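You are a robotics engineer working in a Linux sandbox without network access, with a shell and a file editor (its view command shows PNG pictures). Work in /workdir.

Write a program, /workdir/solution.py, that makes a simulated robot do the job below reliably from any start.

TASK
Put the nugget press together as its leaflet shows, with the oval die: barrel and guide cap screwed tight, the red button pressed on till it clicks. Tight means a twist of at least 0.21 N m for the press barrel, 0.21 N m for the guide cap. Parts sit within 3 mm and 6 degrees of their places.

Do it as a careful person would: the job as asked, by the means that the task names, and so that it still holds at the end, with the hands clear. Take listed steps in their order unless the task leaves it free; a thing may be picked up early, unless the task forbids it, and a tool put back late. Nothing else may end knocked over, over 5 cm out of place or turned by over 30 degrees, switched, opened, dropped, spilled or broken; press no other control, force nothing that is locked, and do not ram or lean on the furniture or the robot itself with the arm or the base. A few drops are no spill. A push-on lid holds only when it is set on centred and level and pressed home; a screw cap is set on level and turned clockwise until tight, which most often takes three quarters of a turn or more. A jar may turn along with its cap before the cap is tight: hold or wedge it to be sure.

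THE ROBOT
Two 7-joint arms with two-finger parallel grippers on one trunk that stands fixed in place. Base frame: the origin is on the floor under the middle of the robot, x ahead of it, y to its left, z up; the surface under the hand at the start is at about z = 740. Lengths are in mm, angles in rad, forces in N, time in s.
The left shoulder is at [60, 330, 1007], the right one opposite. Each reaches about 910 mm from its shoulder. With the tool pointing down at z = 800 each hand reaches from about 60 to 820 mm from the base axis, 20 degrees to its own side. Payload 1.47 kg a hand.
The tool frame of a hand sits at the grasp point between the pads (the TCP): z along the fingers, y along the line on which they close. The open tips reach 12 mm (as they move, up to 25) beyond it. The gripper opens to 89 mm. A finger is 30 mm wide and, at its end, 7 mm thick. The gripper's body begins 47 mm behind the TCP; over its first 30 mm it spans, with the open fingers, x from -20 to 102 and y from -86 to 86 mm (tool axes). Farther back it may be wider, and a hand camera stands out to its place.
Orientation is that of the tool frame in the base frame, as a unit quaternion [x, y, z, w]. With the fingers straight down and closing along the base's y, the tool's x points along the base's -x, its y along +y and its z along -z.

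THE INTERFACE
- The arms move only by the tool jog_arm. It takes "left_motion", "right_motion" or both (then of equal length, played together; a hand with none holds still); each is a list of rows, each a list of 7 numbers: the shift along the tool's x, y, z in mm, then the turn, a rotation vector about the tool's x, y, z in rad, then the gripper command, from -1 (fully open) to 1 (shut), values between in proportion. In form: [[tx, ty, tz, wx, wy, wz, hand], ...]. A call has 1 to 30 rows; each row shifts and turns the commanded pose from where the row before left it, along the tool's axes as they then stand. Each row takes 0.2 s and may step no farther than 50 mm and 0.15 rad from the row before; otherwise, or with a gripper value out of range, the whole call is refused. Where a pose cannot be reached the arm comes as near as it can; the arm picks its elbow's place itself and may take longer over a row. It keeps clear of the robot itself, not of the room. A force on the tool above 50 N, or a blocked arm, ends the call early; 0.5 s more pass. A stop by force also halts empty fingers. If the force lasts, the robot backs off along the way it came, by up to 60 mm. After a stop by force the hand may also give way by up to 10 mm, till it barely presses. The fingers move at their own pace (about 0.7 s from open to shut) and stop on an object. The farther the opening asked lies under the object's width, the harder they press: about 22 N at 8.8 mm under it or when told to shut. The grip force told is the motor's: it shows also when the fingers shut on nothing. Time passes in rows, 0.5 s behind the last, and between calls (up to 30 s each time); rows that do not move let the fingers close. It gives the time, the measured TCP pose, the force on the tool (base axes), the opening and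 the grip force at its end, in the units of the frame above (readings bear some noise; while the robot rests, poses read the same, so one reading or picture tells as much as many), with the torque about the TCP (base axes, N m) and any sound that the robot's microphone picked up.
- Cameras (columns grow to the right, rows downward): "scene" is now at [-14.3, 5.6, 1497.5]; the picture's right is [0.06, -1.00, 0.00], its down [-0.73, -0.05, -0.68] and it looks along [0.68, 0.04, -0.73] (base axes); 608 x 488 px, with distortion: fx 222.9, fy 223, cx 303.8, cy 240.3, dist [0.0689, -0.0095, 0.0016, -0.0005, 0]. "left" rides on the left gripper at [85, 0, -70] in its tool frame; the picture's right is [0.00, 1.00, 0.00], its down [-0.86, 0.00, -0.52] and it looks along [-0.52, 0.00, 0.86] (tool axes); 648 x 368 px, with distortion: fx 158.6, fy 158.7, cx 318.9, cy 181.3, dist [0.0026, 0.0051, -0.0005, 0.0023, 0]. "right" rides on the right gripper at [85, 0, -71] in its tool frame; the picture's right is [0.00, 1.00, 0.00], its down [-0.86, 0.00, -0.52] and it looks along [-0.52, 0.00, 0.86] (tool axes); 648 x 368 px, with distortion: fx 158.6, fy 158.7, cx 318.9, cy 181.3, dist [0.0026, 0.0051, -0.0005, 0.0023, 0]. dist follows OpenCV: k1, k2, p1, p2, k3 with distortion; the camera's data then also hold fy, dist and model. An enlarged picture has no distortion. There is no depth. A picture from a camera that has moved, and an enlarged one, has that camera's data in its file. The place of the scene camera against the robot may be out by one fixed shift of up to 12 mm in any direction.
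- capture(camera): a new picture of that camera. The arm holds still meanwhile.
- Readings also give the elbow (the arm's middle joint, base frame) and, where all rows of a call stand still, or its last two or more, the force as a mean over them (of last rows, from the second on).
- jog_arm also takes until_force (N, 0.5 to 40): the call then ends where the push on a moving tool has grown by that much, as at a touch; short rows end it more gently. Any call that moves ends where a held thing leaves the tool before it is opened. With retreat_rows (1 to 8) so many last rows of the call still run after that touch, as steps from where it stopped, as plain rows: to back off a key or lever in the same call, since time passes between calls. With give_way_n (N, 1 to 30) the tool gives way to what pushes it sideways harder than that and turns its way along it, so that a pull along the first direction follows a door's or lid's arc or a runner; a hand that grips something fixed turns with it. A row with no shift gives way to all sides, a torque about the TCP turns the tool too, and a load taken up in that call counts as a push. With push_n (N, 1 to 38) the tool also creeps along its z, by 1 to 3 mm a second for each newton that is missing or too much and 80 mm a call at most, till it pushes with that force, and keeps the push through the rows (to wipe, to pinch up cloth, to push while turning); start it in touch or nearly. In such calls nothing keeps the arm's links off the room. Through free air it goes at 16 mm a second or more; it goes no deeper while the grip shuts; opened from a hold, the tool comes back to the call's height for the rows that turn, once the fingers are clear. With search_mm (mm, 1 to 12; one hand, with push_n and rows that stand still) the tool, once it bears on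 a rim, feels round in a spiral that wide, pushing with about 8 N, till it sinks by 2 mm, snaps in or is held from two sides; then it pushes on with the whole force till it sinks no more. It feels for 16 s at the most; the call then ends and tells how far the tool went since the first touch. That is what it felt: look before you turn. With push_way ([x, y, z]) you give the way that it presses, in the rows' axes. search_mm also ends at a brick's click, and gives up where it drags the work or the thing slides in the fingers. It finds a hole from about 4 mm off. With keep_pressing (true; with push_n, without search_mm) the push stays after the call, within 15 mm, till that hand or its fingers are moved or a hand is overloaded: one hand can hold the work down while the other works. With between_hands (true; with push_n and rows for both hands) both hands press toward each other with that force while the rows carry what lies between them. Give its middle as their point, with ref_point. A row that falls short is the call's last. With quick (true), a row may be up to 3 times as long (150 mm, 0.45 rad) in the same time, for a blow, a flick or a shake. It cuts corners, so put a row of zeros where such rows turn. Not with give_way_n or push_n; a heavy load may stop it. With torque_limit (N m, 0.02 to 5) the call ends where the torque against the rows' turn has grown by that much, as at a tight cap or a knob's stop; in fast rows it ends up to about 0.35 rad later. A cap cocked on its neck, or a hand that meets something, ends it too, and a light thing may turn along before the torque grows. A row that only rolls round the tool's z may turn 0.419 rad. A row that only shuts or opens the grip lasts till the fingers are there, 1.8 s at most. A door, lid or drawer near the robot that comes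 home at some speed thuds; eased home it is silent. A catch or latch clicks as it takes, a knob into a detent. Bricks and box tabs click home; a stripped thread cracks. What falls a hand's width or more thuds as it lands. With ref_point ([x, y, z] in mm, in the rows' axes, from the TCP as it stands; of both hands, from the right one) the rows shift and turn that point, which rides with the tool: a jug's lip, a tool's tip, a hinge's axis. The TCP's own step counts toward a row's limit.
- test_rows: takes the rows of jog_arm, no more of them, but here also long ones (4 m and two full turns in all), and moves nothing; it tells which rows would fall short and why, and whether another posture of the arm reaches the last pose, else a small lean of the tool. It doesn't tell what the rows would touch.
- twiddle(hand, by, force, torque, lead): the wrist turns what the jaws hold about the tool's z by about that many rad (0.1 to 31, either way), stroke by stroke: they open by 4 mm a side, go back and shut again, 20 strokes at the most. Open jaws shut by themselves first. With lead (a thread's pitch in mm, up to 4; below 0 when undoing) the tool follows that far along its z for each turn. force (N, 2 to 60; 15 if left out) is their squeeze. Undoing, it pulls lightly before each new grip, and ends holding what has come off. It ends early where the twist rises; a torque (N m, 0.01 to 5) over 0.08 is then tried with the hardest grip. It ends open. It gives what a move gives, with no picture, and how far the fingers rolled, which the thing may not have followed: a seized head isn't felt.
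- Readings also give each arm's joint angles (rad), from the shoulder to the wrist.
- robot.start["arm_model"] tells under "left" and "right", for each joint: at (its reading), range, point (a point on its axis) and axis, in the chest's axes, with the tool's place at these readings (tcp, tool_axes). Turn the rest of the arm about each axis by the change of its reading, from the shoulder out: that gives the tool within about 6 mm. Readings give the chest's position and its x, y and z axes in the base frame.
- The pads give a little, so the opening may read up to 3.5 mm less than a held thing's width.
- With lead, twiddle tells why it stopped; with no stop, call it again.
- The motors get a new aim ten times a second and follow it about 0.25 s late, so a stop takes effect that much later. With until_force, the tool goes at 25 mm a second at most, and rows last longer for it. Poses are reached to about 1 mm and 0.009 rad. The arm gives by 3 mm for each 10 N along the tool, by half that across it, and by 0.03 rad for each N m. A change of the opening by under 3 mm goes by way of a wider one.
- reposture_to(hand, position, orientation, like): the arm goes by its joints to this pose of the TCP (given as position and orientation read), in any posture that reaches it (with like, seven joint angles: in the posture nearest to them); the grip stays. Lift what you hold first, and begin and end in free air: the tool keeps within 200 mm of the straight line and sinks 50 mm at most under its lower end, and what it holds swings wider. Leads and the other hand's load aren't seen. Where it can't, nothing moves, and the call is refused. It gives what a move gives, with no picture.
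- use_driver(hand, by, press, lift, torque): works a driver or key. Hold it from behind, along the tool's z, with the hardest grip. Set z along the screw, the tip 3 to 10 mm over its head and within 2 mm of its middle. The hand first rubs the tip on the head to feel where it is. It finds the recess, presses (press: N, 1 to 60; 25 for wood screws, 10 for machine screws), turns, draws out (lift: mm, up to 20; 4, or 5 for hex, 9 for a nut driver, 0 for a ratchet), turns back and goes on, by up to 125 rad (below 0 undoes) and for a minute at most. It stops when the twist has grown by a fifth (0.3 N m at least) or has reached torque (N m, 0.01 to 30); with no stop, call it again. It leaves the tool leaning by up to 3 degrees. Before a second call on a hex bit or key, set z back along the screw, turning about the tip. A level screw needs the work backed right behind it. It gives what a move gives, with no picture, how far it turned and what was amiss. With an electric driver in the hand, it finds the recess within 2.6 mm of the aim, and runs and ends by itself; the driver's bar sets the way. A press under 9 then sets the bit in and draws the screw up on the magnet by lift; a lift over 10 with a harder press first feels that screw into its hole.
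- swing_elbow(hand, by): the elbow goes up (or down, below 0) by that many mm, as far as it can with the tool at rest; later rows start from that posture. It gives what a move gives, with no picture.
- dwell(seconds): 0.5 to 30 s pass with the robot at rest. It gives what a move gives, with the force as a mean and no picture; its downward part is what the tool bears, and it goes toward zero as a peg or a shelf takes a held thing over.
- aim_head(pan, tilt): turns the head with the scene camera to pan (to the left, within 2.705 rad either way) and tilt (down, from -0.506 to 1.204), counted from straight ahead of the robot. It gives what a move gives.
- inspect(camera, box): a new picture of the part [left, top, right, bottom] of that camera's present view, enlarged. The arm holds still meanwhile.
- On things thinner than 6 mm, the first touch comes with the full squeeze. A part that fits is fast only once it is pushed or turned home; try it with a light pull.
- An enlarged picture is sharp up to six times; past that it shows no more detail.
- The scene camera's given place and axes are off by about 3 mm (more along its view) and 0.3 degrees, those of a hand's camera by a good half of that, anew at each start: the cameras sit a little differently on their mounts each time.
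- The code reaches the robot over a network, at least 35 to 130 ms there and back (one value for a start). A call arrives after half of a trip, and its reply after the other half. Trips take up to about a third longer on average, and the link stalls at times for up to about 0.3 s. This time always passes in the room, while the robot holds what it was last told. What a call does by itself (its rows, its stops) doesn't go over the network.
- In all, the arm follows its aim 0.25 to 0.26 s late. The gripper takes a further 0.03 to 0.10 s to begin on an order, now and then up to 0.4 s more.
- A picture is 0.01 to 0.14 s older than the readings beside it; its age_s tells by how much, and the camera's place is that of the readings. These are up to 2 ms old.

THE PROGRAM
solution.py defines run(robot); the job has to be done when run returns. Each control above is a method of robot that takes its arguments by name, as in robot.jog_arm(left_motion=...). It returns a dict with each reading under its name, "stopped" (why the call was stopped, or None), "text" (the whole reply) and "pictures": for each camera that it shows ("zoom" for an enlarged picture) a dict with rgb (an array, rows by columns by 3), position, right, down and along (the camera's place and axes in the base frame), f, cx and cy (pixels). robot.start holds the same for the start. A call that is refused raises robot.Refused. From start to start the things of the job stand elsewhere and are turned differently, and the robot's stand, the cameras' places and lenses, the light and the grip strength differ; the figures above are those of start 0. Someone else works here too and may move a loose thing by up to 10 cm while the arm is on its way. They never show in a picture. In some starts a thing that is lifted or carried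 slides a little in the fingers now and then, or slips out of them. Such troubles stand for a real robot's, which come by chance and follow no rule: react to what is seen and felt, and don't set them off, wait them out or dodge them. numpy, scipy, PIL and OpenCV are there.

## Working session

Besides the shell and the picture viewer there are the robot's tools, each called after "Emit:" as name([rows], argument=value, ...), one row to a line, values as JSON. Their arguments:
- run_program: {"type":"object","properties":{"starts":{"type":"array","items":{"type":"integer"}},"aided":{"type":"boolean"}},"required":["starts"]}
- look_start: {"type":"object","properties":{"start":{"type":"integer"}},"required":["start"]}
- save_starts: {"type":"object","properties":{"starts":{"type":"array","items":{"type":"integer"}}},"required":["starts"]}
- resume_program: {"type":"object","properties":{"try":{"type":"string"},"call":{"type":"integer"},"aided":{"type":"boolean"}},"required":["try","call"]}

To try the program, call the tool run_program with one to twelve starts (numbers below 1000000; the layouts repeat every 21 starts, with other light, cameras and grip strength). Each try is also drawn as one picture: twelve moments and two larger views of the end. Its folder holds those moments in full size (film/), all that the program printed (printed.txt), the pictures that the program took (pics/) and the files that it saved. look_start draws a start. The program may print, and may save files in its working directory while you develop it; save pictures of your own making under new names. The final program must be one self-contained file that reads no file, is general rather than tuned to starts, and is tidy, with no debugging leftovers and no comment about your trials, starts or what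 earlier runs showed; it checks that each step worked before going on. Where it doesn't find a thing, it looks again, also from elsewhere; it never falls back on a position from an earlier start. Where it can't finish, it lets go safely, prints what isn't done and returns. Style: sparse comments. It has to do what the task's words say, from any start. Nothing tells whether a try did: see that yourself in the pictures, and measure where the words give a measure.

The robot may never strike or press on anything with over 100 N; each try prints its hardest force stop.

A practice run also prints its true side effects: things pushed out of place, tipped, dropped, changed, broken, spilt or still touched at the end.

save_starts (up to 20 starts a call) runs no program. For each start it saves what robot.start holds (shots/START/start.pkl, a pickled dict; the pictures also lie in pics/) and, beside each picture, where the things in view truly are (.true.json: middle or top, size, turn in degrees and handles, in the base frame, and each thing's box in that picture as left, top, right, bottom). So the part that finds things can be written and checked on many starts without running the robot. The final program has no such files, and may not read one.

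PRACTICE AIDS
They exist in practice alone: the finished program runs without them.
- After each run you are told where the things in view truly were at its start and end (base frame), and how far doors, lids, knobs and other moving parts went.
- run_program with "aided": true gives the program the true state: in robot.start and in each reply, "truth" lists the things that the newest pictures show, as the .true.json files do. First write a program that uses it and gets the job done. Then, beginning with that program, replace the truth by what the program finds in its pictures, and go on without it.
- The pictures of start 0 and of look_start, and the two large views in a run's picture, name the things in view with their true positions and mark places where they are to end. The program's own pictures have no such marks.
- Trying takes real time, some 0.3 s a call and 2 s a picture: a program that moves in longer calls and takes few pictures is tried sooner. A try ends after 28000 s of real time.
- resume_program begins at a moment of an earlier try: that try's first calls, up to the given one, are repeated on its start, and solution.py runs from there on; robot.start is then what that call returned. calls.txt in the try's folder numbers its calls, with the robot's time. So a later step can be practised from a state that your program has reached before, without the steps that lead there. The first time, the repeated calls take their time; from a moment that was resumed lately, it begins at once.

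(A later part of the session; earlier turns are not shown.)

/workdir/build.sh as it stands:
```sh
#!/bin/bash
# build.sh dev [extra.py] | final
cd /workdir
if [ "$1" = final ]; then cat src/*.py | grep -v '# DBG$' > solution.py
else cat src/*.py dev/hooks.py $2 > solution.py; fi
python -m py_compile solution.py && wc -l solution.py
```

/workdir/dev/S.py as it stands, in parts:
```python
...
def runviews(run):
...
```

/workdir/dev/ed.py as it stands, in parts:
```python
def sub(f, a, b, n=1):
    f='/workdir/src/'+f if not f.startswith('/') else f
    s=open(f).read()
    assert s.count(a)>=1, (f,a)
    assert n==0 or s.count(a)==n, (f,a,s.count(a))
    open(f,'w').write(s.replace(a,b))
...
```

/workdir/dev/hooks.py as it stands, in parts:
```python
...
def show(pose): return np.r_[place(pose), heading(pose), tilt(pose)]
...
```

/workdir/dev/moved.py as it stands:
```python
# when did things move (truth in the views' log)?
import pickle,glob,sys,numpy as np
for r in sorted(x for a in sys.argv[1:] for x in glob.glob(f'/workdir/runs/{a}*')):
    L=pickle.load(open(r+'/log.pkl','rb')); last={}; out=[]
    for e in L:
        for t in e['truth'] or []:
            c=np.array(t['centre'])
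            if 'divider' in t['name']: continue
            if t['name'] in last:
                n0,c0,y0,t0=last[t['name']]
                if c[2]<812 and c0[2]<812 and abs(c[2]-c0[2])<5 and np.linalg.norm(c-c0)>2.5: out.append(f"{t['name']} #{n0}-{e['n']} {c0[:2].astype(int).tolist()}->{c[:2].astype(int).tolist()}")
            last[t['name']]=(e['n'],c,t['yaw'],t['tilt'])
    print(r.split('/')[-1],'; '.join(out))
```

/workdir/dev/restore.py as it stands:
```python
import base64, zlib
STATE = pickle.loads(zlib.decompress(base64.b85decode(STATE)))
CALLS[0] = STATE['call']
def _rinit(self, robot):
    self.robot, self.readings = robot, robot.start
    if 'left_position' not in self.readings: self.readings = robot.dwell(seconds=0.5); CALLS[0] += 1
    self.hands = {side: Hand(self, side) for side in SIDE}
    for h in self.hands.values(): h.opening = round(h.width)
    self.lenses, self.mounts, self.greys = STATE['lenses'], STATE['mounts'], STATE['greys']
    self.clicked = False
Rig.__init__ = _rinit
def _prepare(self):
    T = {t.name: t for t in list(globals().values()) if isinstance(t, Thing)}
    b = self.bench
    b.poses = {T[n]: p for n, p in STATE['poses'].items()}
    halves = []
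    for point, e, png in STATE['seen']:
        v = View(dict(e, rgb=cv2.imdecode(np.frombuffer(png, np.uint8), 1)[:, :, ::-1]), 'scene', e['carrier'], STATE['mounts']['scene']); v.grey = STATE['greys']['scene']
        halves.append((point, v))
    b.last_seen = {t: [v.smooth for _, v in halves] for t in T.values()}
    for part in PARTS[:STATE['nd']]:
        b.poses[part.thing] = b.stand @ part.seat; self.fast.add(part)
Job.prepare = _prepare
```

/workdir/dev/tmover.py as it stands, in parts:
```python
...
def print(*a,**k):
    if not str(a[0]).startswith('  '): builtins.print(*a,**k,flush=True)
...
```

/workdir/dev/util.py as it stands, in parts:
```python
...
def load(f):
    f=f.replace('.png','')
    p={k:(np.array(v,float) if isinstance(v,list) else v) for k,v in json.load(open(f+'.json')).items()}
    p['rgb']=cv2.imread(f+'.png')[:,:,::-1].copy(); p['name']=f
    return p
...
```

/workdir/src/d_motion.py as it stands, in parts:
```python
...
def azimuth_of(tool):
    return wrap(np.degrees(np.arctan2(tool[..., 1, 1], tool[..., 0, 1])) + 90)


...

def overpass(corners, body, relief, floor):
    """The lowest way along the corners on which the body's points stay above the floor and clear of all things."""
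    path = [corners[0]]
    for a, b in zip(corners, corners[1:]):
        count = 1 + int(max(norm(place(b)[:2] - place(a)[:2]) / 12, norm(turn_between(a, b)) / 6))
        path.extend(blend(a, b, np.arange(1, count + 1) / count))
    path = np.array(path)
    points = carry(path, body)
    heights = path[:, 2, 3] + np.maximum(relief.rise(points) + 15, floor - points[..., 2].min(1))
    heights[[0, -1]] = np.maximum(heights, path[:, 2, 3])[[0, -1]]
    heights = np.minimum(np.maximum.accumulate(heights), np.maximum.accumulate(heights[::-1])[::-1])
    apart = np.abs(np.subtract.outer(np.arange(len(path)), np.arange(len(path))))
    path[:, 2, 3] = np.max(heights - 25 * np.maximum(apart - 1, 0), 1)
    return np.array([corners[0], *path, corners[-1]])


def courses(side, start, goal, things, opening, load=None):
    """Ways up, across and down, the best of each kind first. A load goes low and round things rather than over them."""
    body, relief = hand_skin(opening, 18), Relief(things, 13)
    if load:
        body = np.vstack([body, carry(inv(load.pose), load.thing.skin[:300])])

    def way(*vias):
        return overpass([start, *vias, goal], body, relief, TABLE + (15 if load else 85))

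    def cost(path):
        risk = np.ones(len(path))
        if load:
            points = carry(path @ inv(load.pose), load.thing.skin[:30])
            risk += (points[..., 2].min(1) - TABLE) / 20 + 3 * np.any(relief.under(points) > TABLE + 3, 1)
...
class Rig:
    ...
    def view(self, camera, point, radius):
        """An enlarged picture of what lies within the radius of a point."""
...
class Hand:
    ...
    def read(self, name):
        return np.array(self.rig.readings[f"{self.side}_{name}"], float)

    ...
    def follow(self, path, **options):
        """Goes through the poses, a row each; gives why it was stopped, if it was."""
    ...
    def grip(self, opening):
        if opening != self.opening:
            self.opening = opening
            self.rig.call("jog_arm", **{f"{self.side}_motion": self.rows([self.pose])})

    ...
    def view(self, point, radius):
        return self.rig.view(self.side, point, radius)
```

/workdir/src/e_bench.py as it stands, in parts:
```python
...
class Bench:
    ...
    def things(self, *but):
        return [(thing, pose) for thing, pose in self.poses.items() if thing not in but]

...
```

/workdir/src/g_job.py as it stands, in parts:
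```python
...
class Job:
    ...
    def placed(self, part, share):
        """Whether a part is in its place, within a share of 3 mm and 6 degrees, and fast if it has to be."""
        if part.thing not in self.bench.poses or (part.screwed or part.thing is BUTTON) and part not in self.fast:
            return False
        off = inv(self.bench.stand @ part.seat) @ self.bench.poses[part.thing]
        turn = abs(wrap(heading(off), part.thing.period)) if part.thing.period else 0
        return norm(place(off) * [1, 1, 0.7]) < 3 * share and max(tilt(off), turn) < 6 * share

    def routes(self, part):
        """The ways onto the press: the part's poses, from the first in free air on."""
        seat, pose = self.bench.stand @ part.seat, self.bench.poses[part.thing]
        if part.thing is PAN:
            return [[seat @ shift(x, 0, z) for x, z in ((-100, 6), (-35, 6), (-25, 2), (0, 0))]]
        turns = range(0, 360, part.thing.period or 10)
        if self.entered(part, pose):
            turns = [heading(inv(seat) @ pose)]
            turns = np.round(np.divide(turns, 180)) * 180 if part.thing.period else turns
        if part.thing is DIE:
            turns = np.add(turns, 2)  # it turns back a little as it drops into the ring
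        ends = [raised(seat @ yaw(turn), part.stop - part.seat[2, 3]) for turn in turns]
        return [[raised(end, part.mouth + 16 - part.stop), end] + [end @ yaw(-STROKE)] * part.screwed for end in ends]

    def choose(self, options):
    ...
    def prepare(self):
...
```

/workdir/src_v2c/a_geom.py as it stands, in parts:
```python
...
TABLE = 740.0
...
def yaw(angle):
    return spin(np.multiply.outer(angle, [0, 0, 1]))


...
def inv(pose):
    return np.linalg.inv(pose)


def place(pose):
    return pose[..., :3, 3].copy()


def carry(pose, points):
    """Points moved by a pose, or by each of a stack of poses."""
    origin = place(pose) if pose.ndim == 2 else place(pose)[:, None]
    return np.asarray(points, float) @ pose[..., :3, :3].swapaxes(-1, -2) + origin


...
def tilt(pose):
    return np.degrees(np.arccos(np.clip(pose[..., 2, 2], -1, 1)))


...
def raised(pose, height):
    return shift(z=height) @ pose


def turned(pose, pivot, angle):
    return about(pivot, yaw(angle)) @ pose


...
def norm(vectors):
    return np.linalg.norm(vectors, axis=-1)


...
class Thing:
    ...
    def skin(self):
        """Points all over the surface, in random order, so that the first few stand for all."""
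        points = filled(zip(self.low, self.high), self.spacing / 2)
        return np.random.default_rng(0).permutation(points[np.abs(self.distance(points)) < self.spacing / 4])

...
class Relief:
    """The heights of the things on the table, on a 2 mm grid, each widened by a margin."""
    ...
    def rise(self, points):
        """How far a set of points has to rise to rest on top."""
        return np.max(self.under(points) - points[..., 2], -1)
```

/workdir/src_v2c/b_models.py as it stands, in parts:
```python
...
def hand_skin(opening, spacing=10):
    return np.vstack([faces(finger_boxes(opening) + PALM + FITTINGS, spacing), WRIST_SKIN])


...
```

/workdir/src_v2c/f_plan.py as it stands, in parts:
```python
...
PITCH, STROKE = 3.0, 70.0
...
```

```bash
cd /workdir && ls runs/032_start17/film runs/032_start17/pics | head -40; sed -n 172,225p runs/032_start17/calls.txt | tr '\n' ';' | cut -c1-1500; grep -n -E "in hole|spread|turned|examine oval|true oval" runs/028_start16/log.txt | cut -c1-160
```

```text
runs/032_start17/film:
00_0s.png
01_33s.png
02_49s.png
03_76s.png
04_105s.png
05_127s.png
06_154s.png
07_184s.png
08_224s.png
09_279s.png
10_346s.png
11_388s.png

runs/032_start17/pics:
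201_zoom.json
201_zoom.png
207_zoom.json
207_zoom.png
209_zoom.json
209_zoom.png
214_zoom.json
214_zoom.png
218_zoom.json
218_zoom.png
240_zoom.json
240_zoom.png
244_zoom.json
244_zoom.png
248_zoom.json
248_zoom.png
252_zoom.json
252_zoom.png
172 282.8 s test_rows;173 288.6 s jog_arm;174 290.0 s reposture_to;175 290.8 s reposture_to;176 291.9 s dwell;177 292.0 s inspect;178 293.2 s dwell;179 293.3 s inspect;180 305.1 s test_rows;181 310.9 s jog_arm;182 312.1 s dwell;183 312.1 s inspect;184 312.2 s test_rows;185 317.8 s jog_arm;186 319.0 s dwell;187 319.1 s inspect;188 328.1 s test_rows;189 334.7 s jog_arm;190 337.4 s reposture_to;191 337.4 s test_rows;192 337.6 s test_rows;193 339.0 s jog_arm;194 339.1 s test_rows;195 345.5 s jog_arm;196 346.9 s jog_arm;197 350.9 s jog_arm;198 352.1 s jog_arm;199 355.1 s jog_arm;200 356.3 s jog_arm;201 358.6 s jog_arm;202 358.9 s test_rows;203 363.3 s jog_arm;204 364.6 s jog_arm;205 365.8 s dwell;206 365.9 s inspect;207 366.0 s test_rows;208 368.6 s jog_arm;209 369.8 s dwell;210 369.9 s inspect;211 370.4 s test_rows;212 373.0 s jog_arm;213 374.2 s dwell;214 374.2 s inspect;215 374.4 s test_rows;216 378.2 s jog_arm;217 379.3 s dwell;218 379.4 s inspect;219 380.0 s test_rows;220 385.6 s jog_arm;221 388.2 s reposture_to;
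5:  in hole [ 0.2 -0.3 -6.8] [ 0.5  0.4 -0.6]
6:  spread 25.9 0.0 [ 0.3 -0.5  0.3]
7:  turned [722.5 -69.8 821.6  -0.3 154.9] 25.9 [ 1.3  0.9 -1. ] [ -1. -10.  -2.]
8:  examine oval die 0.73 [722.4 -70.  790.   92.8   1.9] [232] cpu 2
9:      true oval die [722.0, -70.0, 793.0] -86.0 0 [790.0, 796.0]
```

```bash
cd /workdir && cat > /tmp/e3.py <<'EOF'
import sys; sys.path.insert(0, 'dev')
from ed import *
sub('d_motion.py', '''def overpass(corners, body, relief, floor):
    """The lowest way along the corners on which the body's points stay above the floor and clear of all things."""
''', '''def headroom(thing):
    """The room to leave under a carried thing; a tall one may slide a long way down in the fingers."""
    return 32 if thing.high[2] > 50 else 15


def overpass(corners, body, relief, room, floor):
    """The lowest way along the corners on which the body's points stay above the floor and have room over things."""
''')
sub('d_motion.py', '''relief.rise(points) + 15, floor''', '''relief.rise(points) + room, floor''')
sub('d_motion.py', '''    body, relief = hand_skin(opening, 18), Relief(things, 13)
    if load:
        body = np.vstack([body, carry(inv(load.pose), load.thing.skin[:300])])
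''', '''    body, relief, room = hand_skin(opening, 18), Relief(things, 13), 15
    if load:
        body, room = np.vstack([body, carry(inv(load.pose), load.thing.skin[:300])]), headroom(load.thing)
''')
sub('d_motion.py', '''body, relief, TABLE + (15 if load else 85))''', '''body, relief, room, TABLE + (room if load else 85))''')
sub('g_job.py', '''        return [[raised(end, part.mouth + 16 - part.stop), end] + [end @ yaw(-STROKE)] * part.screwed for end in ends]
''', '''        height = part.mouth + headroom(part.thing) + 1 - part.stop
        return [[raised(end, height), end] + [end @ yaw(-STROKE)] * part.screwed for end in ends]
''')
sub('g_job.py', '''max(tilt(off), turn) < 6 * share''', '''max(tilt(off), turn + 1) < 6 * share''')
EOF
python /tmp/e3.py && ./build.sh final && python dev/lint.py; grep -n -E "held|slid" runs/0{29,30,31}_*/log.txt | grep -A1 -E "held" | awk '{print}' | grep -E "slid\?" | cut -c1-140 | head -40
```

```text
1819 solution.py
undefined set()
runs/029_start18/log.txt:45:  slid? 0.72 [623.6  29.4 761.4  -0.1   0.2]
runs/029_start18/log.txt:102:  slid? 0.56 [722.4  29.8 878.8   0.    0.2]
runs/029_start19/log.txt:89:  slid? 0.63 [723.6 -70.3 876.1   0.4   0.3]
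runs/029_start19/log.txt:95:  slid? 0.66 [724.9 -71.1 874.   -0.2   0.2]
runs/029_start19/log.txt:111:  slid? 0.65 [722.7 -70.5 876.7   0.4   2.3]
runs/029_start19/log.txt:139:  slid? 0.62 [725.2 -68.5 880.8   0.7   0.3]
runs/029_start21/log.txt:89:  slid? 0.44 [722.8  30.9 878.1  -0.    0.2]
runs/029_start23/log.txt:75:  slid? 0.68 [722.9  30.7 821.9 -10.    0.4]
runs/029_start23/log.txt:103:  slid? 0.55 [724.5  30.7 879.7   0.    0.4]
runs/029_start24/log.txt:124:  slid? 0.65 [723.6  30.7 878.9   0.5   0.3]
runs/029_start27/log.txt:89:  slid? 0.57 [723.2  29.8 878.8  -0.    0.6]
runs/030_start102/log.txt:89:  slid? 0.52 [723.2  29.4 877.1  -0.1   0.2]
runs/030_start103/log.txt:89:  slid? 0.66 [723.2 -70.4 878.1   0.1   0. ]
runs/030_start105/log.txt:62:  slid? 0.65 [723.4  30.3 822.1   9.9   0.5]
runs/030_start105/log.txt:90:  slid? 0.5 [721.8  31.3 878.6   0.    0.3]
runs/030_start105/log.txt:115:  slid? 0.64 [722.1  29.6 927.7  20.1   4.7]
runs/030_start23/log.txt:104:  slid? 0.59 [723.6  30.9 877.7   0.1   0.1]
runs/030_start23/log.txt:119:  slid? 0.67 [723.2  29.8 932.4  20.    0.9]
runs/030_start28/log.txt:110:  slid? 0.58 [723.   79.9 878.    0.    0. ]
runs/031_start12/log.txt:69:  slid? 0.68 [722.7 -19.  821.    9.9   0.4]
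runs/031_start12/log.txt:99:  slid? 0.65 [723.9 -19.2 878.8  -0.1   0.1]
runs/031_start13/log.txt:66:  slid? 0.64 [723.8  32.3 820.1   9.9   1.1]
runs/031_start13/log.txt:95:  slid? 0.29 [738.8  27.7 871.   -0.3   2.7]
runs/031_start13/log.txt:116:  slid? 0.48 [723.8  33.  878.   -0.1   0.1]
runs/031_start16/log.txt:112:  slid? 0.55 [723.3 -69.9 878.   -0.    0.2]
runs/031_start16/log.txt:237:  slid? 0.63 [721.1 -69.1 932.9  89.8   0.5]
runs/031_start17/log.txt:125:  slid? 0.61 [722.6  31.5 877.7   0.1   0.4]
runs/031_start5/log.txt:105:  slid? 0.62 [724.8 130.  878.8   0.3   0.1]
runs/031_start5/log.txt:236:  slid? 0.72 [723.2 129.4 932.8  90.1   0.4]
runs/031_start7/log.txt:122:  slid? 0.58 [724.   81.4 876.8   0.    0. ]
```

```bash
cd /workdir && sed -n 80,140p runs/029_start19/log.txt | cut -c1-170
```

```text
  plan piston left 9.5 az/lean [(-30, 30), (-30, 30)] [723.  -69.7 796.    0.2   0. ] cpu 32
  track piston 0.82 [693.7 157.8 740.   -0.    0. ]
      true press piston [694.0, 158.0, 801.0] -91.0 0 [740.0, 862.0]
  track piston 0.73 [693.9 157.5 740.   -0.    0. ]
      true press piston [694.0, 158.0, 801.0] -91.0 0 [740.0, 862.0]
  at grip [-0.4  0.3 -0.3] [-0.7 -0.2 -0.7]
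  width 9.4 28.0 [-0.3  0.8  0.4]
  held 0.53 [723.6 -70.3 876.1   0.4   0.3] was [723.6 -70.5 876.2   0.4   0.2]
      true press piston [723.0, -70.0, 925.0] -92.0 0 [864.0, 987.0]
  slid? 0.63 [723.6 -70.3 876.1   0.4   0.3]
  lowered [723.  -69.9 807.8   0.2   0.2] [1.2 0.  0.7]
  lowered [723.  -69.9 807.8   0.2   0.2] [ 0.9 -0.3 -0.1]
  lowered [723.  -69.9 807.8   0.2   0.2] [ 0.4 -1.1  0.7]
  held 0.51 [722.8 -70.2 877.8  -0.2   0.4] was [721.8 -69.8 877.9  -0.2   0.3]
      true press piston [722.0, -70.0, 927.0] -93.0 0 [866.0, 988.0]
  slid? 0.66 [724.9 -71.1 874.   -0.2   0.2]
  lowered [725.6 -70.5 804.1   0.4   0.3] [0.1 0.7 0.8]
  lowered [724.9 -70.4 804.4   0.4   0.3] [0.6 0.2 0.9]
  lowered [725.  -70.5 804.4   0.2   0.3] [ 0.3 -0.7  1.6]
  held 0.65 [722.1 -69.6 877.5   0.4   0.6] was [722.7 -69.8 877.5   0.3   0.3]
      true press piston [720.0, -69.0, 931.0] -93.0 1 [869.0, 992.0]
  lowered [724.5 -69.3 804.2   0.5   0.3] [-1.5 -0.7 -0.5]
  lowered [724.7 -69.4 804.2   0.5   0.3] [0.8 0.2 0.6]
  lowered [724.4 -69.7 804.3  -0.    0.2] [ 0.6 -0.6  1.5]
  held 0.61 [720.8 -69.2 878.3   0.    0.5] was [721.6 -69.5 878.2  -0.    0.1]
      true press piston [719.0, -68.0, 931.0] -93.0 1 [869.0, 992.0]
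  lowered [721.3 -69.3 805.2   0.3   0.2] [ 1.2  0.4 -0.1]
  lowered [721.3 -69.2 805.2   0.3   0.2] [ 1.1 -0.2  1.2]
  lowered [721.4 -69.4 805.3   0.3   0.1] [1.  0.  0.8]
  held 0.38 [720.9 -69.5 877.8   0.3   0.2] was [719.8 -69.2 877.6   0.2   0.3]
      true press piston [719.0, -69.0, 930.0] -93.0 3 [868.0, 993.0]
  slid? 0.65 [722.7 -70.5 876.7   0.4   2.3]
  lowered [722.9 -69.3 803.6  -0.2   0.1] [ 0.9 -0.7  0. ]
  lowered [722.8 -69.2 803.5  -0.1   0.2] [0.3 0.  0.7]
  lowered [722.7 -69.2 803.6   0.3   0.1] [-0.1 -0.5  1. ]
  held 0.59 [723.3 -69.7 878.6   0.2   0.7] was [722.4 -68.8 878.8   0.3   0.1]
      true press piston [721.0, -69.0, 933.0] -93.0 2 [871.0, 995.0]
  lowered [723.  -70.2 803.2   0.1   0.3] [0.8 0.4 0.6]
  lowered [723.1 -70.2 803.2   0.1   0.3] [ 0.7 -0.6  0.5]
  lowered [723.2 -70.4 803.3  -0.    0.2] [1.6 1.  0.1]
TROUBLE [325] [('left', array([719. , -70.9, 992.4, -29.5, 153. ]), 9.4)]
Trying again: the piston does not go on.
piston [325] cpu 36 578.1
  lowered [723.7  69.3 747.5  -0.5   0.7] [-1.   0.8  0.4]
  lowered [723.7  69.4 747.4  -0.    0.7] [ 0.4 -0.2  0.9]
  lowered [723.6  69.4 747.4  -0.    0.6] [-0.3 -0.8  0.5]
  set down [723.6  69.4 747.4  -0.    0.6] [-0.3 -0.8  0.5]
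  examine piston 0.73 [723.7  69.8 740.5   1.7   0.2] [343] cpu 38
      true press piston [723.0, 70.0, 801.0] -94.0 0 [740.0, 862.0]
  options 650 [0.0, 0.0, 0.1] cpu 40
  plan piston right 9.5 az/lean [(32, 30), (30, 30)] [723.  -69.7 796.    0.2   0. ] cpu 40
  track piston 0.81 [723.6  69.7 740.5   2.5   0.2]
      true press piston [723.0, 70.0, 801.0] -94.0 0 [740.0, 862.0]
  track piston 0.72 [723.3  69.8 740.5   4.8   0.2]
      true press piston [723.0, 70.0, 801.0] -94.0 0 [740.0, 862.0]
  at grip [-0.2  0.1  0.4] [-0.6  0.2  0.1]
  width 9.6 28.0 [-0.3  0.1 -0.8]
  held 0.5 [723.4 -69.3 877.8   0.6   0.3] was [723.3 -69.1 877.8   0.6   0.2]
      true press piston [723.0, -69.0, 936.0] -103.0 0 [875.0, 997.0]
  slid? 0.62 [725.2 -68.5 880.8   0.7   0.3]
  lowered [724.4 -69.9 802.   -0.    0.5] [-0.2  0.8  1.1]
```

```bash
cd /workdir && ./build.sh dev; rm -rf runs/028*/pics runs/029*/pics; df -h /workdir | tail -1
```

```text
1892 solution.py
/dev/vda        252G  2.0G   80G   3% /
```

Emit:
run_program(starts=[106,108,109,110,111,113,114], aided=true)

```text
start 106: the program ran to its end; ended at 1195 s after 684 calls; force stops 0; side effects: none; picture: runs/033_start106/film.png
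truly, at the start (base frame, mm): catch pan middle [707.0, -238.0, 751.0], turned -103.0 degrees; oval die middle [566.0, 51.0, 758.0], turned -75.0 degrees; press piston middle [709.0, 159.0, 801.0], turned -83.0 degrees; portion sleeve middle [535.0, -34.0, 747.0], turned -129.0 degrees; press handle middle [571.0, -277.0, 747.0], turned -21.0 degrees; press barrel middle [688.0, 49.0, 773.0], turned 33.0 degrees; guide cap middle [555.0, -185.0, 753.0], turned -105.0 degrees; handle button middle [711.0, -328.0, 748.0], turned 69.0 degrees; noodle die middle [573.0, 137.0, 758.0], turned -95.0 degrees; party box cover middle [628.0, -472.0, 757.0], turned 0.0 degrees; die board middle [570.0, 94.0, 747.0], turned -95.0 degrees; gold divider middle [568.0, -607.0, 768.0], turned -90.0 degrees; nugget press stand middle [713.0, -70.0, 772.0], turned -90.0 degrees
truly, at the end (base frame, mm): catch pan middle [710.0, -70.0, 765.0], turned -90.0 degrees; oval die middle [722.0, -70.0, 793.0], turned -88.0 degrees; press piston middle [722.0, -70.0, 857.0], turned -84.0 degrees; portion sleeve middle [723.0, -69.0, 886.0], turned -128.0 degrees; press handle middle [723.0, -70.0, 900.0], turned 90.0 degrees; press barrel middle [723.0, -70.0, 829.0], turned 33.0 degrees; guide cap middle [723.0, -70.0, 866.0], turned -92.0 degrees; handle button middle [722.0, -70.0, 916.0], turned 147.0 degrees; gold divider middle [568.0, -607.0, 768.0], turned -90.0 degrees; gold divider middle [568.0, -637.0, 768.0], turned -90.0 degrees; divider holder middle [568.0, -622.0, 749.0], turned -90.0 degrees; charcoal cartridge middle [588.0, 530.0, 761.0], turned -90.0 degrees; filter bowl middle [723.0, 597.0, 772.0], turned -90.0 degrees; party box cover middle [628.0, -472.0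, 757.0], turned 0.0 degrees; oil filter pot middle [723.0, 425.0, 790.0], turned -90.0 degrees; roll rack middle [730.0, -760.0, 749.0], turned 0.0 degrees
Trying again: the catch pan slipped from the fingers.
The press is put together.

start 108: the program ran to its end; ended at 1143 s after 654 calls; force stops 0; side effects: none; picture: runs/033_start108/film.png
truly, at the start (base frame, mm): catch pan middle [720.0, -112.0, 751.0], turned -86.0 degrees; oval die middle [582.0, 164.0, 758.0], turned -86.0 degrees; press piston middle [736.0, 255.0, 801.0], turned -113.0 degrees; portion sleeve middle [721.0, -189.0, 747.0], turned -1.0 degrees; press handle middle [581.0, -235.0, 747.0], turned -168.0 degrees; press barrel middle [729.0, 156.0, 773.0], turned -115.0 degrees; guide cap middle [581.0, -19.0, 753.0], turned -125.0 degrees; handle button middle [599.0, 67.0, 748.0], turned -178.0 degrees; party box cover middle [628.0, -372.0, 757.0], turned 0.0 degrees; die board middle [593.0, 206.0, 747.0], turned -106.0 degrees; noodle die middle [605.0, 247.0, 758.0], turned -106.0 degrees; gold divider middle [568.0, -507.0, 768.0], turned -90.0 degrees
truly, at the end (base frame, mm): catch pan middle [710.0, 31.0, 765.0], turned -90.0 degrees; oval die middle [723.0, 30.0, 793.0], turned -90.0 degrees; press piston middle [723.0, 30.0, 857.0], turned -117.0 degrees; press handle middle [723.0, 30.0, 900.0], turned -90.0 degrees; press barrel middle [723.0, 30.0, 829.0], turned -105.0 degrees; guide cap middle [723.0, 30.0, 866.0], turned -84.0 degrees; handle button middle [723.0, 30.0, 916.0], turned -167.0 degrees; gold divider middle [568.0, -537.0, 768.0], turned -90.0 degrees; gold divider middle [568.0, -507.0, 768.0], turned -90.0 degrees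; charcoal cartridge middle [588.0, 630.0, 761.0], turned -90.0 degrees; divider holder middle [568.0, -522.0, 749.0], turned -90.0 degrees; oil filter pot middle [723.0, 525.0, 790.0], turned -90.0 degrees; enamel pot cover middle [598.0, 440.0, 761.0], turned -90.0 degrees; filter bowl middle [723.0, 697.0, 772.0], turned -90.0 degrees; roll rack middle [730.0, -660.0, 749.0], turned 0.0 degrees; party box cover middle [628.0, -372.0, 757.0], turned 0.0 degrees
Trying again: the piston slipped from the fingers.
The press is put together.

start 109: the program ran to its end; ended at 1117 s after 644 calls; force stops 0; side effects: none; picture: runs/033_start109/film.png
truly, at the start (base frame, mm): catch pan middle [721.0, -213.0, 751.0], turned -92.0 degrees; oval die middle [589.0, 35.0, 758.0], turned -59.0 degrees; press piston middle [696.0, 60.0, 801.0], turned -80.0 degrees; portion sleeve middle [613.0, -323.0, 747.0], turned 81.0 degrees; press handle middle [777.0, -307.0, 747.0], turned 1.0 degrees; press barrel middle [552.0, -83.0, 773.0], turned -96.0 degrees; guide cap middle [597.0, -221.0, 753.0], turned -102.0 degrees; handle button middle [525.0, -265.0, 748.0], turned 50.0 degrees; party box cover middle [628.0, -472.0, 757.0], turned 0.0 degrees; noodle die middle [573.0, 119.0, 758.0], turned -79.0 degrees; gold divider middle [568.0, -607.0, 768.0], turned -90.0 degrees; die board middle [581.0, 77.0, 747.0], turned -79.0 degrees; gold divider middle [568.0, -637.0, 768.0], turned -90.0 degrees; divider holder middle [568.0, -622.0, 749.0], turned -90.0 degrees; nugget press stand middle [713.0, -70.0, 772.0], turned -90.0 degrees
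truly, at the end (base frame, mm): catch pan middle [710.0, -70.0, 765.0], turned -90.0 degrees; oval die middle [723.0, -69.0, 793.0], turned -91.0 degrees; press piston middle [723.0, -70.0, 857.0], turned -80.0 degrees; portion sleeve middle [723.0, -70.0, 886.0], turned 88.0 degrees; press handle middle [723.0, -70.0, 900.0], turned 90.0 degrees; press barrel middle [723.0, -70.0, 829.0], turned -155.0 degrees; guide cap middle [723.0, -70.0, 866.0], turned -83.0 degrees; handle button middle [723.0, -70.0, 916.0], turned 49.0 degrees; gold divider middle [568.0, -607.0, 768.0], turned -90.0 degrees; gold divider middle [568.0, -637.0, 768.0], turned -90.0 degrees; divider holder middle [568.0, -622.0, 749.0], turned -90.0 degrees; charcoal cartridge middle [588.0, 530.0, 761.0], turned -90.0 degrees; party box cover middle [628.0, -472.0, 757.0], turned 0.0 degrees; filter bowl middle [723.0, 597.0, 772.0], turned -90.0 degrees; oil filter pot middle [723.0, 425.0, 790.0], turned -90.0 degrees; roll rack middle [730.0, -760.0, 749.0], turned 0.0 degrees
Trying again: the guide cap is not where it was.
The press is put together.

start 110: the program ran to its end; ended at 1129 s after 669 calls; force stops 0; side effects: none; picture: runs/033_start110/film.png
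truly, at the start (base frame, mm): catch pan middle [701.0, 3.0, 751.0], turned -85.0 degrees; oval die middle [569.0, 221.0, 758.0], turned -74.0 degrees; press piston middle [676.0, 354.0, 801.0], turned -34.0 degrees; portion sleeve middle [516.0, -8.0, 747.0], turned 55.0 degrees; press handle middle [655.0, -73.0, 747.0], turned 6.0 degrees; press barrel middle [699.0, 255.0, 773.0], turned 26.0 degrees; guide cap middle [589.0, 6.0, 753.0], turned 76.0 degrees; handle button middle [597.0, 102.0, 748.0], turned -17.0 degrees; party box cover middle [628.0, -272.0, 757.0], turned 0.0 degrees; gold divider middle [568.0, -407.0, 768.0], turned -90.0 degrees; noodle die middle [575.0, 306.0, 758.0], turned -94.0 degrees; die board middle [572.0, 263.0, 747.0], turned -94.0 degrees; gold divider middle [568.0, -437.0, 768.0], turned -90.0 degrees; divider holder middle [568.0, -422.0, 749.0], turned -90.0 degrees
truly, at the end (base frame, mm): catch pan middle [710.0, 130.0, 765.0], turned -90.0 degrees; oval die middle [723.0, 130.0, 793.0], turned -90.0 degrees; press piston middle [724.0, 130.0, 857.0], turned -28.0 degrees; portion sleeve middle [723.0, 130.0, 886.0], turned 55.0 degrees; press handle middle [723.0, 130.0, 900.0], turned -90.0 degrees; press barrel middle [723.0, 130.0, 829.0], turned 35.0 degrees; guide cap middle [723.0, 130.0, 866.0], turned 102.0 degrees; handle button middle [724.0, 130.0, 916.0], turned -37.0 degrees; enamel pot cover middle [598.0, 540.0, 761.0], turned -90.0 degrees; charcoal cartridge middle [588.0, 730.0, 761.0], turned -90.0 degrees; gold divider middle [568.0, -437.0, 768.0], turned -90.0 degrees; oil filter pot middle [723.0, 625.0, 790.0], turned -90.0 degrees; gold divider middle [568.0, -407.0, 768.0], turned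 -90.0 degrees; divider holder middle [568.0, -422.0, 749.0], turned -90.0 degrees; chili dip cup middle [718.0, -697.0, 756.0], turned -90.0 degrees; roll rack middle [730.0, -560.0, 749.0], turned 0.0 degrees
Trying again: the barrel slipped from the fingers.
Trying again: the barrel is not where it was.
Trying again: the piston slipped from the fingers.
The press is put together.

start 111: the program ran to its end; ended at 963 s after 584 calls; force stops 0; side effects: none; picture: runs/033_start111/film.png
truly, at the start (base frame, mm): catch pan middle [669.0, -102.0, 751.0], turned -91.0 degrees; oval die middle [593.0, 189.0, 758.0], turned -77.0 degrees; press piston middle [708.0, 250.0, 801.0], turned 151.0 degrees; portion sleeve middle [608.0, 117.0, 747.0], turned -167.0 degrees; press handle middle [736.0, -231.0, 747.0], turned 168.0 degrees; press barrel middle [734.0, 161.0, 773.0], turned 78.0 degrees; guide cap middle [525.0, -3.0, 753.0], turned 159.0 degrees; handle button middle [757.0, -131.0, 748.0], turned -54.0 degrees; die board middle [598.0, 232.0, 747.0], turned -97.0 degrees; noodle die middle [603.0, 274.0, 758.0], turned -97.0 degrees; party box cover middle [628.0, -372.0, 757.0], turned 0.0 degrees
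truly, at the end (base frame, mm): catch pan middle [711.0, 30.0, 765.0], turned -90.0 degrees; oval die middle [723.0, 31.0, 793.0], turned -92.0 degrees; press piston middle [723.0, 30.0, 857.0], turned 150.0 degrees; portion sleeve middle [723.0, 30.0, 886.0], turned 162.0 degrees; press handle middle [723.0, 30.0, 900.0], turned -90.0 degrees; press barrel middle [723.0, 30.0, 829.0], turned 67.0 degrees; guide cap middle [723.0, 30.0, 866.0], turned 168.0 degrees; handle button middle [723.0, 30.0, 916.0], turned -23.0 degrees; gold divider middle [568.0, -537.0, 768.0], turned -90.0 degrees; gold divider middle [568.0, -507.0, 768.0], turned -90.0 degrees; charcoal cartridge middle [588.0, 630.0, 761.0], turned -90.0 degrees; divider holder middle [568.0, -522.0, 749.0], turned -90.0 degrees; oil filter pot middle [723.0, 525.0, 790.0], turned -90.0 degrees; enamel pot cover middle [598.0, 440.0, 761.0], turned -90.0 degrees; filter bowl middle [723.0, 697.0, 772.0], turned -90.0 degrees; roll rack middle [730.0, -660.0, 749.0], turned 0.0 degrees
The press is put together.

start 113: the program ran to its end; ended at 1038 s after 593 calls; force stops 0; side effects: none; picture: runs/033_start113/film.png
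truly, at the start (base frame, mm): catch pan middle [691.0, -203.0, 751.0], turned -104.0 degrees; oval die middle [577.0, 33.0, 758.0], turned -78.0 degrees; press piston middle [734.0, 143.0, 801.0], turned -171.0 degrees; portion sleeve middle [636.0, -303.0, 747.0], turned 111.0 degrees; press handle middle [720.0, -308.0, 747.0], turned -6.0 degrees; press barrel middle [742.0, 61.0, 773.0], turned 108.0 degrees; guide cap middle [567.0, -88.0, 753.0], turned 160.0 degrees; handle button middle [586.0, -156.0, 748.0], turned -9.0 degrees; noodle die middle [589.0, 118.0, 758.0], turned -98.0 degrees; die board middle [583.0, 75.0, 747.0], turned -98.0 degrees; party box cover middle [628.0, -472.0, 757.0], turned 0.0 degrees
truly, at the end (base frame, mm): catch pan middle [710.0, -69.0, 765.0], turned -90.0 degrees; oval die middle [723.0, -70.0, 793.0], turned -90.0 degrees; press piston middle [723.0, -70.0, 857.0], turned -171.0 degrees; portion sleeve middle [723.0, -70.0, 886.0], turned 111.0 degrees; press handle middle [723.0, -70.0, 900.0], turned 90.0 degrees; press barrel middle [723.0, -70.0, 829.0], turned 128.0 degrees; guide cap middle [723.0, -70.0, 866.0], turned 159.0 degrees; handle button middle [723.0, -70.0, 916.0], turned -9.0 degrees; gold divider middle [568.0, -607.0, 768.0], turned -90.0 degrees; gold divider middle [568.0, -637.0, 768.0], turned -90.0 degrees; divider holder middle [568.0, -622.0, 749.0], turned -90.0 degrees; charcoal cartridge middle [588.0, 530.0, 761.0], turned -90.0 degrees; party box cover middle [628.0, -472.0, 757.0], turned 0.0 degrees; filter bowl middle [723.0, 597.0, 772.0], turned -90.0 degrees; oil filter pot middle [723.0, 425.0, 790.0], turned -90.0 degrees; roll rack middle [730.0, -760.0, 749.0],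 turned 0.0 degrees
Trying again: the guide cap is not where it was.
The press is put together.

start 114: the program ran to its end; ended at 1014 s after 599 calls; force stops 0; side effects: none; picture: runs/033_start114/film.png
truly, at the start (base frame, mm): catch pan middle [685.0, -130.0, 751.0], turned -68.0 degrees; oval die middle [598.0, 137.0, 758.0], turned -70.0 degrees; press piston middle [721.0, 251.0, 801.0], turned -75.0 degrees; portion sleeve middle [546.0, 39.0, 747.0], turned 1.0 degrees; press handle middle [638.0, -231.0, 747.0], turned -170.0 degrees; press barrel middle [715.0, 157.0, 773.0], turned 0.0 degrees; guide cap middle [544.0, -158.0, 753.0], turned -96.0 degrees; handle button middle [590.0, -75.0, 748.0], turned 100.0 degrees; noodle die middle [598.0, 223.0, 758.0], turned -90.0 degrees; party box cover middle [628.0, -372.0, 757.0], turned 0.0 degrees; die board middle [598.0, 180.0, 747.0], turned -90.0 degrees; gold divider middle [568.0, -507.0, 768.0], turned -90.0 degrees; gold divider middle [568.0, -537.0, 768.0], turned -90.0 degrees; divider holder middle [568.0, -522.0, 749.0], turned -90.0 degrees; enamel pot cover middle [598.0, 440.0, 761.0], turned -90.0 degrees
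truly, at the end (base frame, mm): catch pan middle [710.0, 32.0, 765.0], turned -89.0 degrees; oval die middle [723.0, 30.0, 793.0], turned -92.0 degrees; press piston middle [722.0, 30.0, 857.0], turned -75.0 degrees; portion sleeve middle [723.0, 30.0, 886.0], turned 4.0 degrees; press handle middle [723.0, 30.0, 900.0], turned -90.0 degrees; press barrel middle [723.0, 30.0, 829.0], turned 10.0 degrees; guide cap middle [723.0, 30.0, 866.0], turned -60.0 degrees; handle button middle [722.0, 30.0, 916.0], turned 90.0 degrees; gold divider middle [568.0, -537.0, 768.0], turned -90.0 degrees; gold divider middle [568.0, -507.0, 768.0], turned -90.0 degrees; charcoal cartridge middle [588.0, 630.0, 761.0], turned -90.0 degrees; divider holder middle [568.0, -522.0, 749.0], turned -90.0 degrees; oil filter pot middle [723.0, 525.0, 790.0], turned -90.0 degrees; enamel pot cover middle [598.0, 440.0, 761.0], turned -90.0 degrees; filter bowl middle [723.0, 697.0, 772.0], turned -90.0 degrees; roll rack middle [730.0, -660.0, 749.0], turned 0.0 degrees
Trying again: the guide cap is not where it was.
The press is put together.
```

```bash
cd /workdir; grep -E "examine sleeve" -A1 runs/033_start108/log.txt | cut -c1-150; python dev/moved.py 033; for d in 106 108 110; do echo "== $d"; grep -n -A14 "^TROUBLE" runs/033_start$d/log.txt | grep -v -E "no way|track|at grip|width" | cut -c1-190; done; grep -h "examine catch pan" -A1 runs/033_start114/log.txt | cut -c1-120
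```

```text
  examine sleeve 0.84 [723.9  30.2 879.6   0.1   0.8] [541] cpu 65 mem 346
      true portion sleeve [724.0, 30.0, 886.0] -1.0 0 [879.0, 893.0]
033_start106 
033_start108 guide cap #64-82 [581, -19]->[653, 139]; press piston #309-324 [736, 255]->[736, 242]
033_start109 press barrel #64-82 [552, -83]->[674, 151]; guide cap #353-359 [597, -221]->[657, -290]
033_start110 press barrel #155-170 [699, 255]->[698, 258]; press barrel #180-191 [698, 258]->[760, 265]; press piston #341-355 [676, 354]->[696, 255]
033_start111 
033_start113 guide cap #50-57 [567, -88]->[596, -97]; guide cap #75-91 [596, -97]->[544, -290]
033_start114 guide cap #293-299 [544, -158]->[605, -171]
== 106
34:TROUBLE [81] [('right', array([582.1, -70. , 791.4,   0. , 149.8]), 0.0)]
35-Trying again: the catch pan slipped from the fingers.
36-catch pan [81] cpu 28 mem 344 143.5
37-  standing 0.62 [629.9 -71.2 740.   -0.3   0. ] cpu 35 mem 344
38-  examine catch pan 0.52 [637.  -69.7 748.7  -0.1  14.5] [99] cpu 39 mem 344
39-      true catch pan [620.0, -69.0, 759.0] -90.0 14 [734.0, 784.0]
40-  options 0 [] cpu 39 mem 344
41-  removals 111 15 [3.1, 3.1, 3.2, 3.2, 3.3] cpu 41 mem 344
42-  plan catch pan right 75 az/lean [(0, 35), (0, 18)] [ 705.8 -229.5  741.4    0.     2. ] cpu 41 mem 344
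44-      true catch pan [620.0, -69.0, 759.0] -90.0 14 [734.0, 784.0]
46-      true catch pan [620.0, -69.0, 759.0] -90.0 14 [734.0, 784.0]
== 108
102:TROUBLE [317] [('left', array([730. , 159.1, 884.2, -20.2, 149.7]), 0.1)]
103-Trying again: the piston slipped from the fingers.
104-piston [317] cpu 51 mem 346 572.3
105-  standing 0.75 [735.4 243.1 740.    0.    0. ] cpu 54 mem 346
106-  examine piston 0.77 [735.6 242.1 740.    0.    0. ] [335] cpu 56 mem 346
107-      true press piston [736.0, 242.0, 801.0] -118.0 0 [740.0, 862.0]
108-  options 480 [0.0, 0.0, 0.1] cpu 57 mem 346
109-  plan piston left 9.5 az/lean [(-10, 30), (-10, 30)] [723.   30.2 796.    0.1   0. ] cpu 57 mem 346
111-      true press piston [736.0, 242.0, 801.0] -118.0 0 [740.0, 862.0]
113-      true press piston [736.0, 242.0, 801.0] -118.0 0 [740.0, 862.0]
116-  held 0.5 [723.8  30.6 895.3   0.1   0.2] was [723.3  30.4 895.2   0.1   0.3]
== 110
61:TROUBLE [163] [('left', array([703.6, 240.2, 868.9,  10.8, 149.6]), 0.0)]
62-Trying again: the barrel slipped from the fingers.
63-barrel [163] cpu 34 mem 346 261.3
64-  standing 0.65 [698.3 259.  740.    0.    0. ] cpu 39 mem 346
65-  examine barrel 0.73 [697.9 258.6 740.6  -0.    0.1] [180] cpu 42 mem 346
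66-      true press barrel [698.0, 258.0, 773.0] 22.0 0 [740.0, 806.0]
67-  options 385 [0.3, 0.5, 0.5] cpu 42 mem 346
68-  plan barrel left 55.5 az/lean [(20, 30), (10, 30)] [722.9 130.3 802.  -80.1   0. ] cpu 42 mem 346
70-      true press barrel [760.0, 265.0, 773.0] 23.0 0 [740.0, 806.0]
71:TROUBLE [191] [('left', array([698.1, 257.9, 852.8,  19.8, 149.6]), 77.8)]
72-Trying again: the barrel is not where it was.
73-barrel [191] cpu 44 mem 346 311.1
74-  standing 0.64 [760.8 265.  740.    0.    0. ] cpu 48 mem 346
75-  examine barrel 0.57 [760.  264.8 740.1  -0.    0.4] [207] cpu 51 mem 346
76-      true press barrel [760.0, 265.0, 773.0] 23.0 0 [740.0, 806.0]
77-  options 396 [0.3, 0.3, 0.3] cpu 51 mem 346
78-  plan barrel left 55.5 az/lean [(10, 38), (20, 38)] [722.9 130.3 802.  -60.1   0. ] cpu 51 mem 346
80-      true press barrel [760.0, 265.0, 773.0] 23.0 0 [740.0, 806.0]
82-      true press barrel [760.0, 265.0, 773.0] 23.0 0 [740.0, 806.0]
85-  held 0.6 [722.7 130.9 836.8  10.    0.5] was [723.2 131.  836.3  10.    0.4]
--
113:TROUBLE [348] [('left', array([703.8, 215. , 966.8, -10.2, 149.7]), 0.0)]
114-Trying again: the piston slipped from the fingers.
115-piston [348] cpu 56 mem 346 601.1
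116-  standing 0.79 [696.3 255.3 740.    0.    0. ] cpu 59 mem 346
117-  examine piston 0.77 [696.4 254.9 739.7   0.    0.2] [366] cpu 61 mem 346
118-      true press piston [696.0, 255.0, 801.0] -26.0 0 [740.0, 862.0]
119-  options 688 [0.0, 0.0, 0.1] cpu 61 mem 346
120-  plan piston left 9.5 az/lean [(-20, 30), (-20, 30)] [722.9 130.3 796.   -0.1   0. ] cpu 61 mem 346
122-      true press piston [696.0, 255.0, 801.0] -26.0 0 [740.0, 862.0]
124-      true press piston [696.0, 255.0, 801.0] -26.0 0 [740.0, 862.0]
127-  held 0.43 [722.6 130.  895.7  -0.    0.3] was [722.1 130.  895.3  -0.    0.1]
  examine catch pan 0.48 [723.7  31.4 752.9   0.6   0.7] [93] cpu 29 mem 346
      true catch pan [710.0, 32.0, 765.0] -89.0 0 [754.0, 777.0]
--
  examine catch pan 0.54 [723.9  30.8 753.6   0.5   0.5] [588] cpu 64 mem 346
      true catch pan [710.0, 32.0, 765.0] -89.0 0 [754.0, 777.0]
```

```bash
cd /workdir && grep -n -B3 -A4 "tight after" runs/033_start111/log.txt | cut -c1-170; python - <<'EOF'
import sys; sys.path.insert(0,'dev')
from S import *
for l in runviews('033_start111'):
    if 230<l.n<420: print(l.n,l.camera,l.e['point'].round())
EOF
sed -n 385,402p runs/033_start111/calls.txt
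```

```text
72-  twist 70 None [-2.2 -0.4  0.1] [-1.  0. -4.] 54.7
73-  twist 34 stopped in row 1 [-0.6 -0.4  0.1] [ -4.   2. -27.] 54.7
74-  twist 21 None [-0.2 -1.9  0.1] [-1.  1. 38.] 54.5
75:  tight after 756
76-  examine barrel 0.66 [723.3  30.3 796.7  -0.1   0.4] [258] cpu 34 mem 342
77-      true press barrel [723.0, 30.0, 829.0] 68.0 0 [796.0, 862.0]
78-piston [258] cpu 34 mem 342 443.9
79-  options 532 [0.0, 0.0, 0.1] cpu 35 mem 342
--
114-  twist 70 None [1.2 2.6 2.8] [-3.  6. 20.] 62.7
115-  twist 11 stopped in row 6 [ 0.4 -0.2  0.7] [ -8.  -1. -16.] 62.4
116-  twist 16 stopped in row 2 [-0.9 -0.3 -0.4] [ -6.  -3. -24.] 62.1
117:  tight after 727
118-  examine guide cap 0.75 [722.9  30.1 853.1  -0.    0.2] [427] cpu 42 mem 342
119-      true guide cap [723.0, 30.0, 866.0] 168.0 0 [853.0, 879.0]
120-sleeve [427] cpu 42 mem 342 744.0
121-  options 927 [1.9, 1.9, 1.9] cpu 43 mem 342
254 left [723.  30. 829.]
258 left [723.  30. 829.]
263 scene [648. 165. 750.]
265 scene [ 648. -105.  750.]
272 left [708. 251. 801.]
279 left [708. 251. 801.]
291 left [722.  29. 957.]
305 left [723.  30. 857.]
309 left [723.  30. 857.]
314 scene [648. 165. 750.]
316 scene [ 648. -105.  750.]
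322 right [524.  -2. 753.]
327 right [525.  -3. 753.]
341 right [723.  29. 945.]
385 663.5 s jog_arm
386 664.5 s jog_arm
387 667.8 s jog_arm
388 669.2 s jog_arm
389 671.0 s jog_arm
390 675.2 s jog_arm
391 676.3 s jog_arm
392 679.9 s jog_arm
393 681.2 s jog_arm
394 682.5 s jog_arm
395 683.9 s jog_arm
396 685.2 s jog_arm
397 686.7 s jog_arm
398 690.6 s jog_arm
399 691.6 s jog_arm
400 694.9 s jog_arm
401 696.3 s jog_arm
402 697.6 s jog_arm
```

```bash
cd /workdir && sed -n 408,428p runs/033_start111/calls.txt | tr '\n' ';'; echo; grep -h -B2 "tight after" runs/03[013]*/log.txt | grep -v "^--" | awk '/twist/{printf "%s %s %s | ", $2, $3, $(NF-1)} /tight/{print $3}'
```

```text
408 712.6 s jog_arm;409 713.9 s jog_arm;410 715.3 s jog_arm;411 716.7 s jog_arm;412 719.9 s jog_arm;413 720.8 s jog_arm;414 722.5 s jog_arm;415 723.9 s jog_arm;416 725.5 s jog_arm;417 732.4 s jog_arm;418 733.4 s jog_arm;419 736.2 s jog_arm;420 736.5 s test_rows;421 739.1 s jog_arm;422 740.2 s dwell;423 740.2 s inspect;424 740.3 s test_rows;425 742.9 s jog_arm;426 744.0 s dwell;427 744.1 s inspect;428 744.5 s test_rows;
9 stopped -31.] | 20 stopped -2.] | 731
8 stopped -20.] | 10 stopped 7.] | 718
22 stopped -15.] | 9 stopped -12.] | 729
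11 stopped -13.] | 14 stopped -7.] | 724
14 stopped -38.] | 13 stopped -1.] | 728
11 stopped -21.] | 11 stopped -24.] | 721
12 stopped -22.] | 10 stopped 0.] | 720
9 stopped -14.] | 11 stopped 8.] | 720
0 stopped -13.] | 0 stopped -1.] | 744
9 stopped -22.] | 12 stopped -9.] | 721
30 stopped -17.] | 19 stopped -4.] | 749
7 stopped -26.] | 11 stopped -4.] | 717
12 stopped -13.] | 10 stopped 1.] | 721
28 stopped -24.] | 12 stopped -3.] | 741
8 stopped -24.] | 9 stopped -14.] | 718
16 stopped -28.] | 8 stopped -10.] | 724
11 stopped -31.] | 8 stopped -7.] | 438
15 stopped -15.] | 10 stopped -18.] | 444
10 stopped -22.] | 11 stopped -10.] | 720
17 stopped -13.] | 10 stopped 2.] | 725
10 stopped -23.] | 10 stopped -2.] | 718
0 stopped -2.] | 0 stopped -13.] | 735
8 stopped -24.] | 14 stopped -27.] | 722
18 stopped -24.] | 10 stopped 0.] | 727
10 stopped -20.] | 16 stopped 4.] | 725
16 stopped -31.] | 14 stopped -5.] | 729
9 stopped -11.] | 14 stopped -8.] | 722
17 stopped -6.] | 8 stopped -9.] | 795
10 stopped -16.] | 11 stopped -16.] | 720
8 stopped -13.] | 19 stopped -8.] | 728
8 stopped -11.] | 11 stopped 1.] | 718
34 stopped -27.] | 21 None 38.] | 756
11 stopped -16.] | 16 stopped -24.] | 727
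1 stopped -7.] | 1 stopped -4.] | 762
11 stopped -19.] | 14 stopped -5.] | 724
26 stopped -29.] | 12 stopped -8.] | 739
12 stopped -20.] | 14 stopped -10.] | 726
```

```bash
cd /workdir && sed -n 244,252p runs/033_start111/calls.txt | tr '\n' ';'; cat > /tmp/x_undo.py <<'EOF'

def run(robot):
    job = Job(robot); job.prepare()
    hand = min(job.rig.hands.values(), key=lambda h: norm(place(h.pose)[:2] - place(job.bench.stand)[:2]))
    print('hand', hand.side, show(hand.pose), hand.width)
    hand.opening = 80; hand.grip(0)
    print('gripped', hand.width, hand.read('grip_force'), hand.read('wrist_torque') * 100)
    begin, axis = hand.pose, place(job.bench.stand)
    for a in np.arange(1.5, 46, 1.5):
        hand.follow([turned(begin, axis, a)] * 3)
        print('  undo', a, round(azimuth_of(hand.pose) - azimuth_of(begin), 1), hand.read('wrist_torque') * 100, hand.read('contact_force'))
    job.rig.view('scene', axis, 100)
    hand.grip(80)
EOF
python dev/mk.py resume 033_start111 418 5 /tmp/x_undo.py
```

```text
244 418.6 s jog_arm;245 420.0 s jog_arm;246 421.6 s jog_arm;247 429.6 s jog_arm;248 430.7 s jog_arm;249 434.0 s jog_arm;250 434.3 s test_rows;251 437.7 s jog_arm;252 438.9 s jog_arm;1930 solution.py
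```

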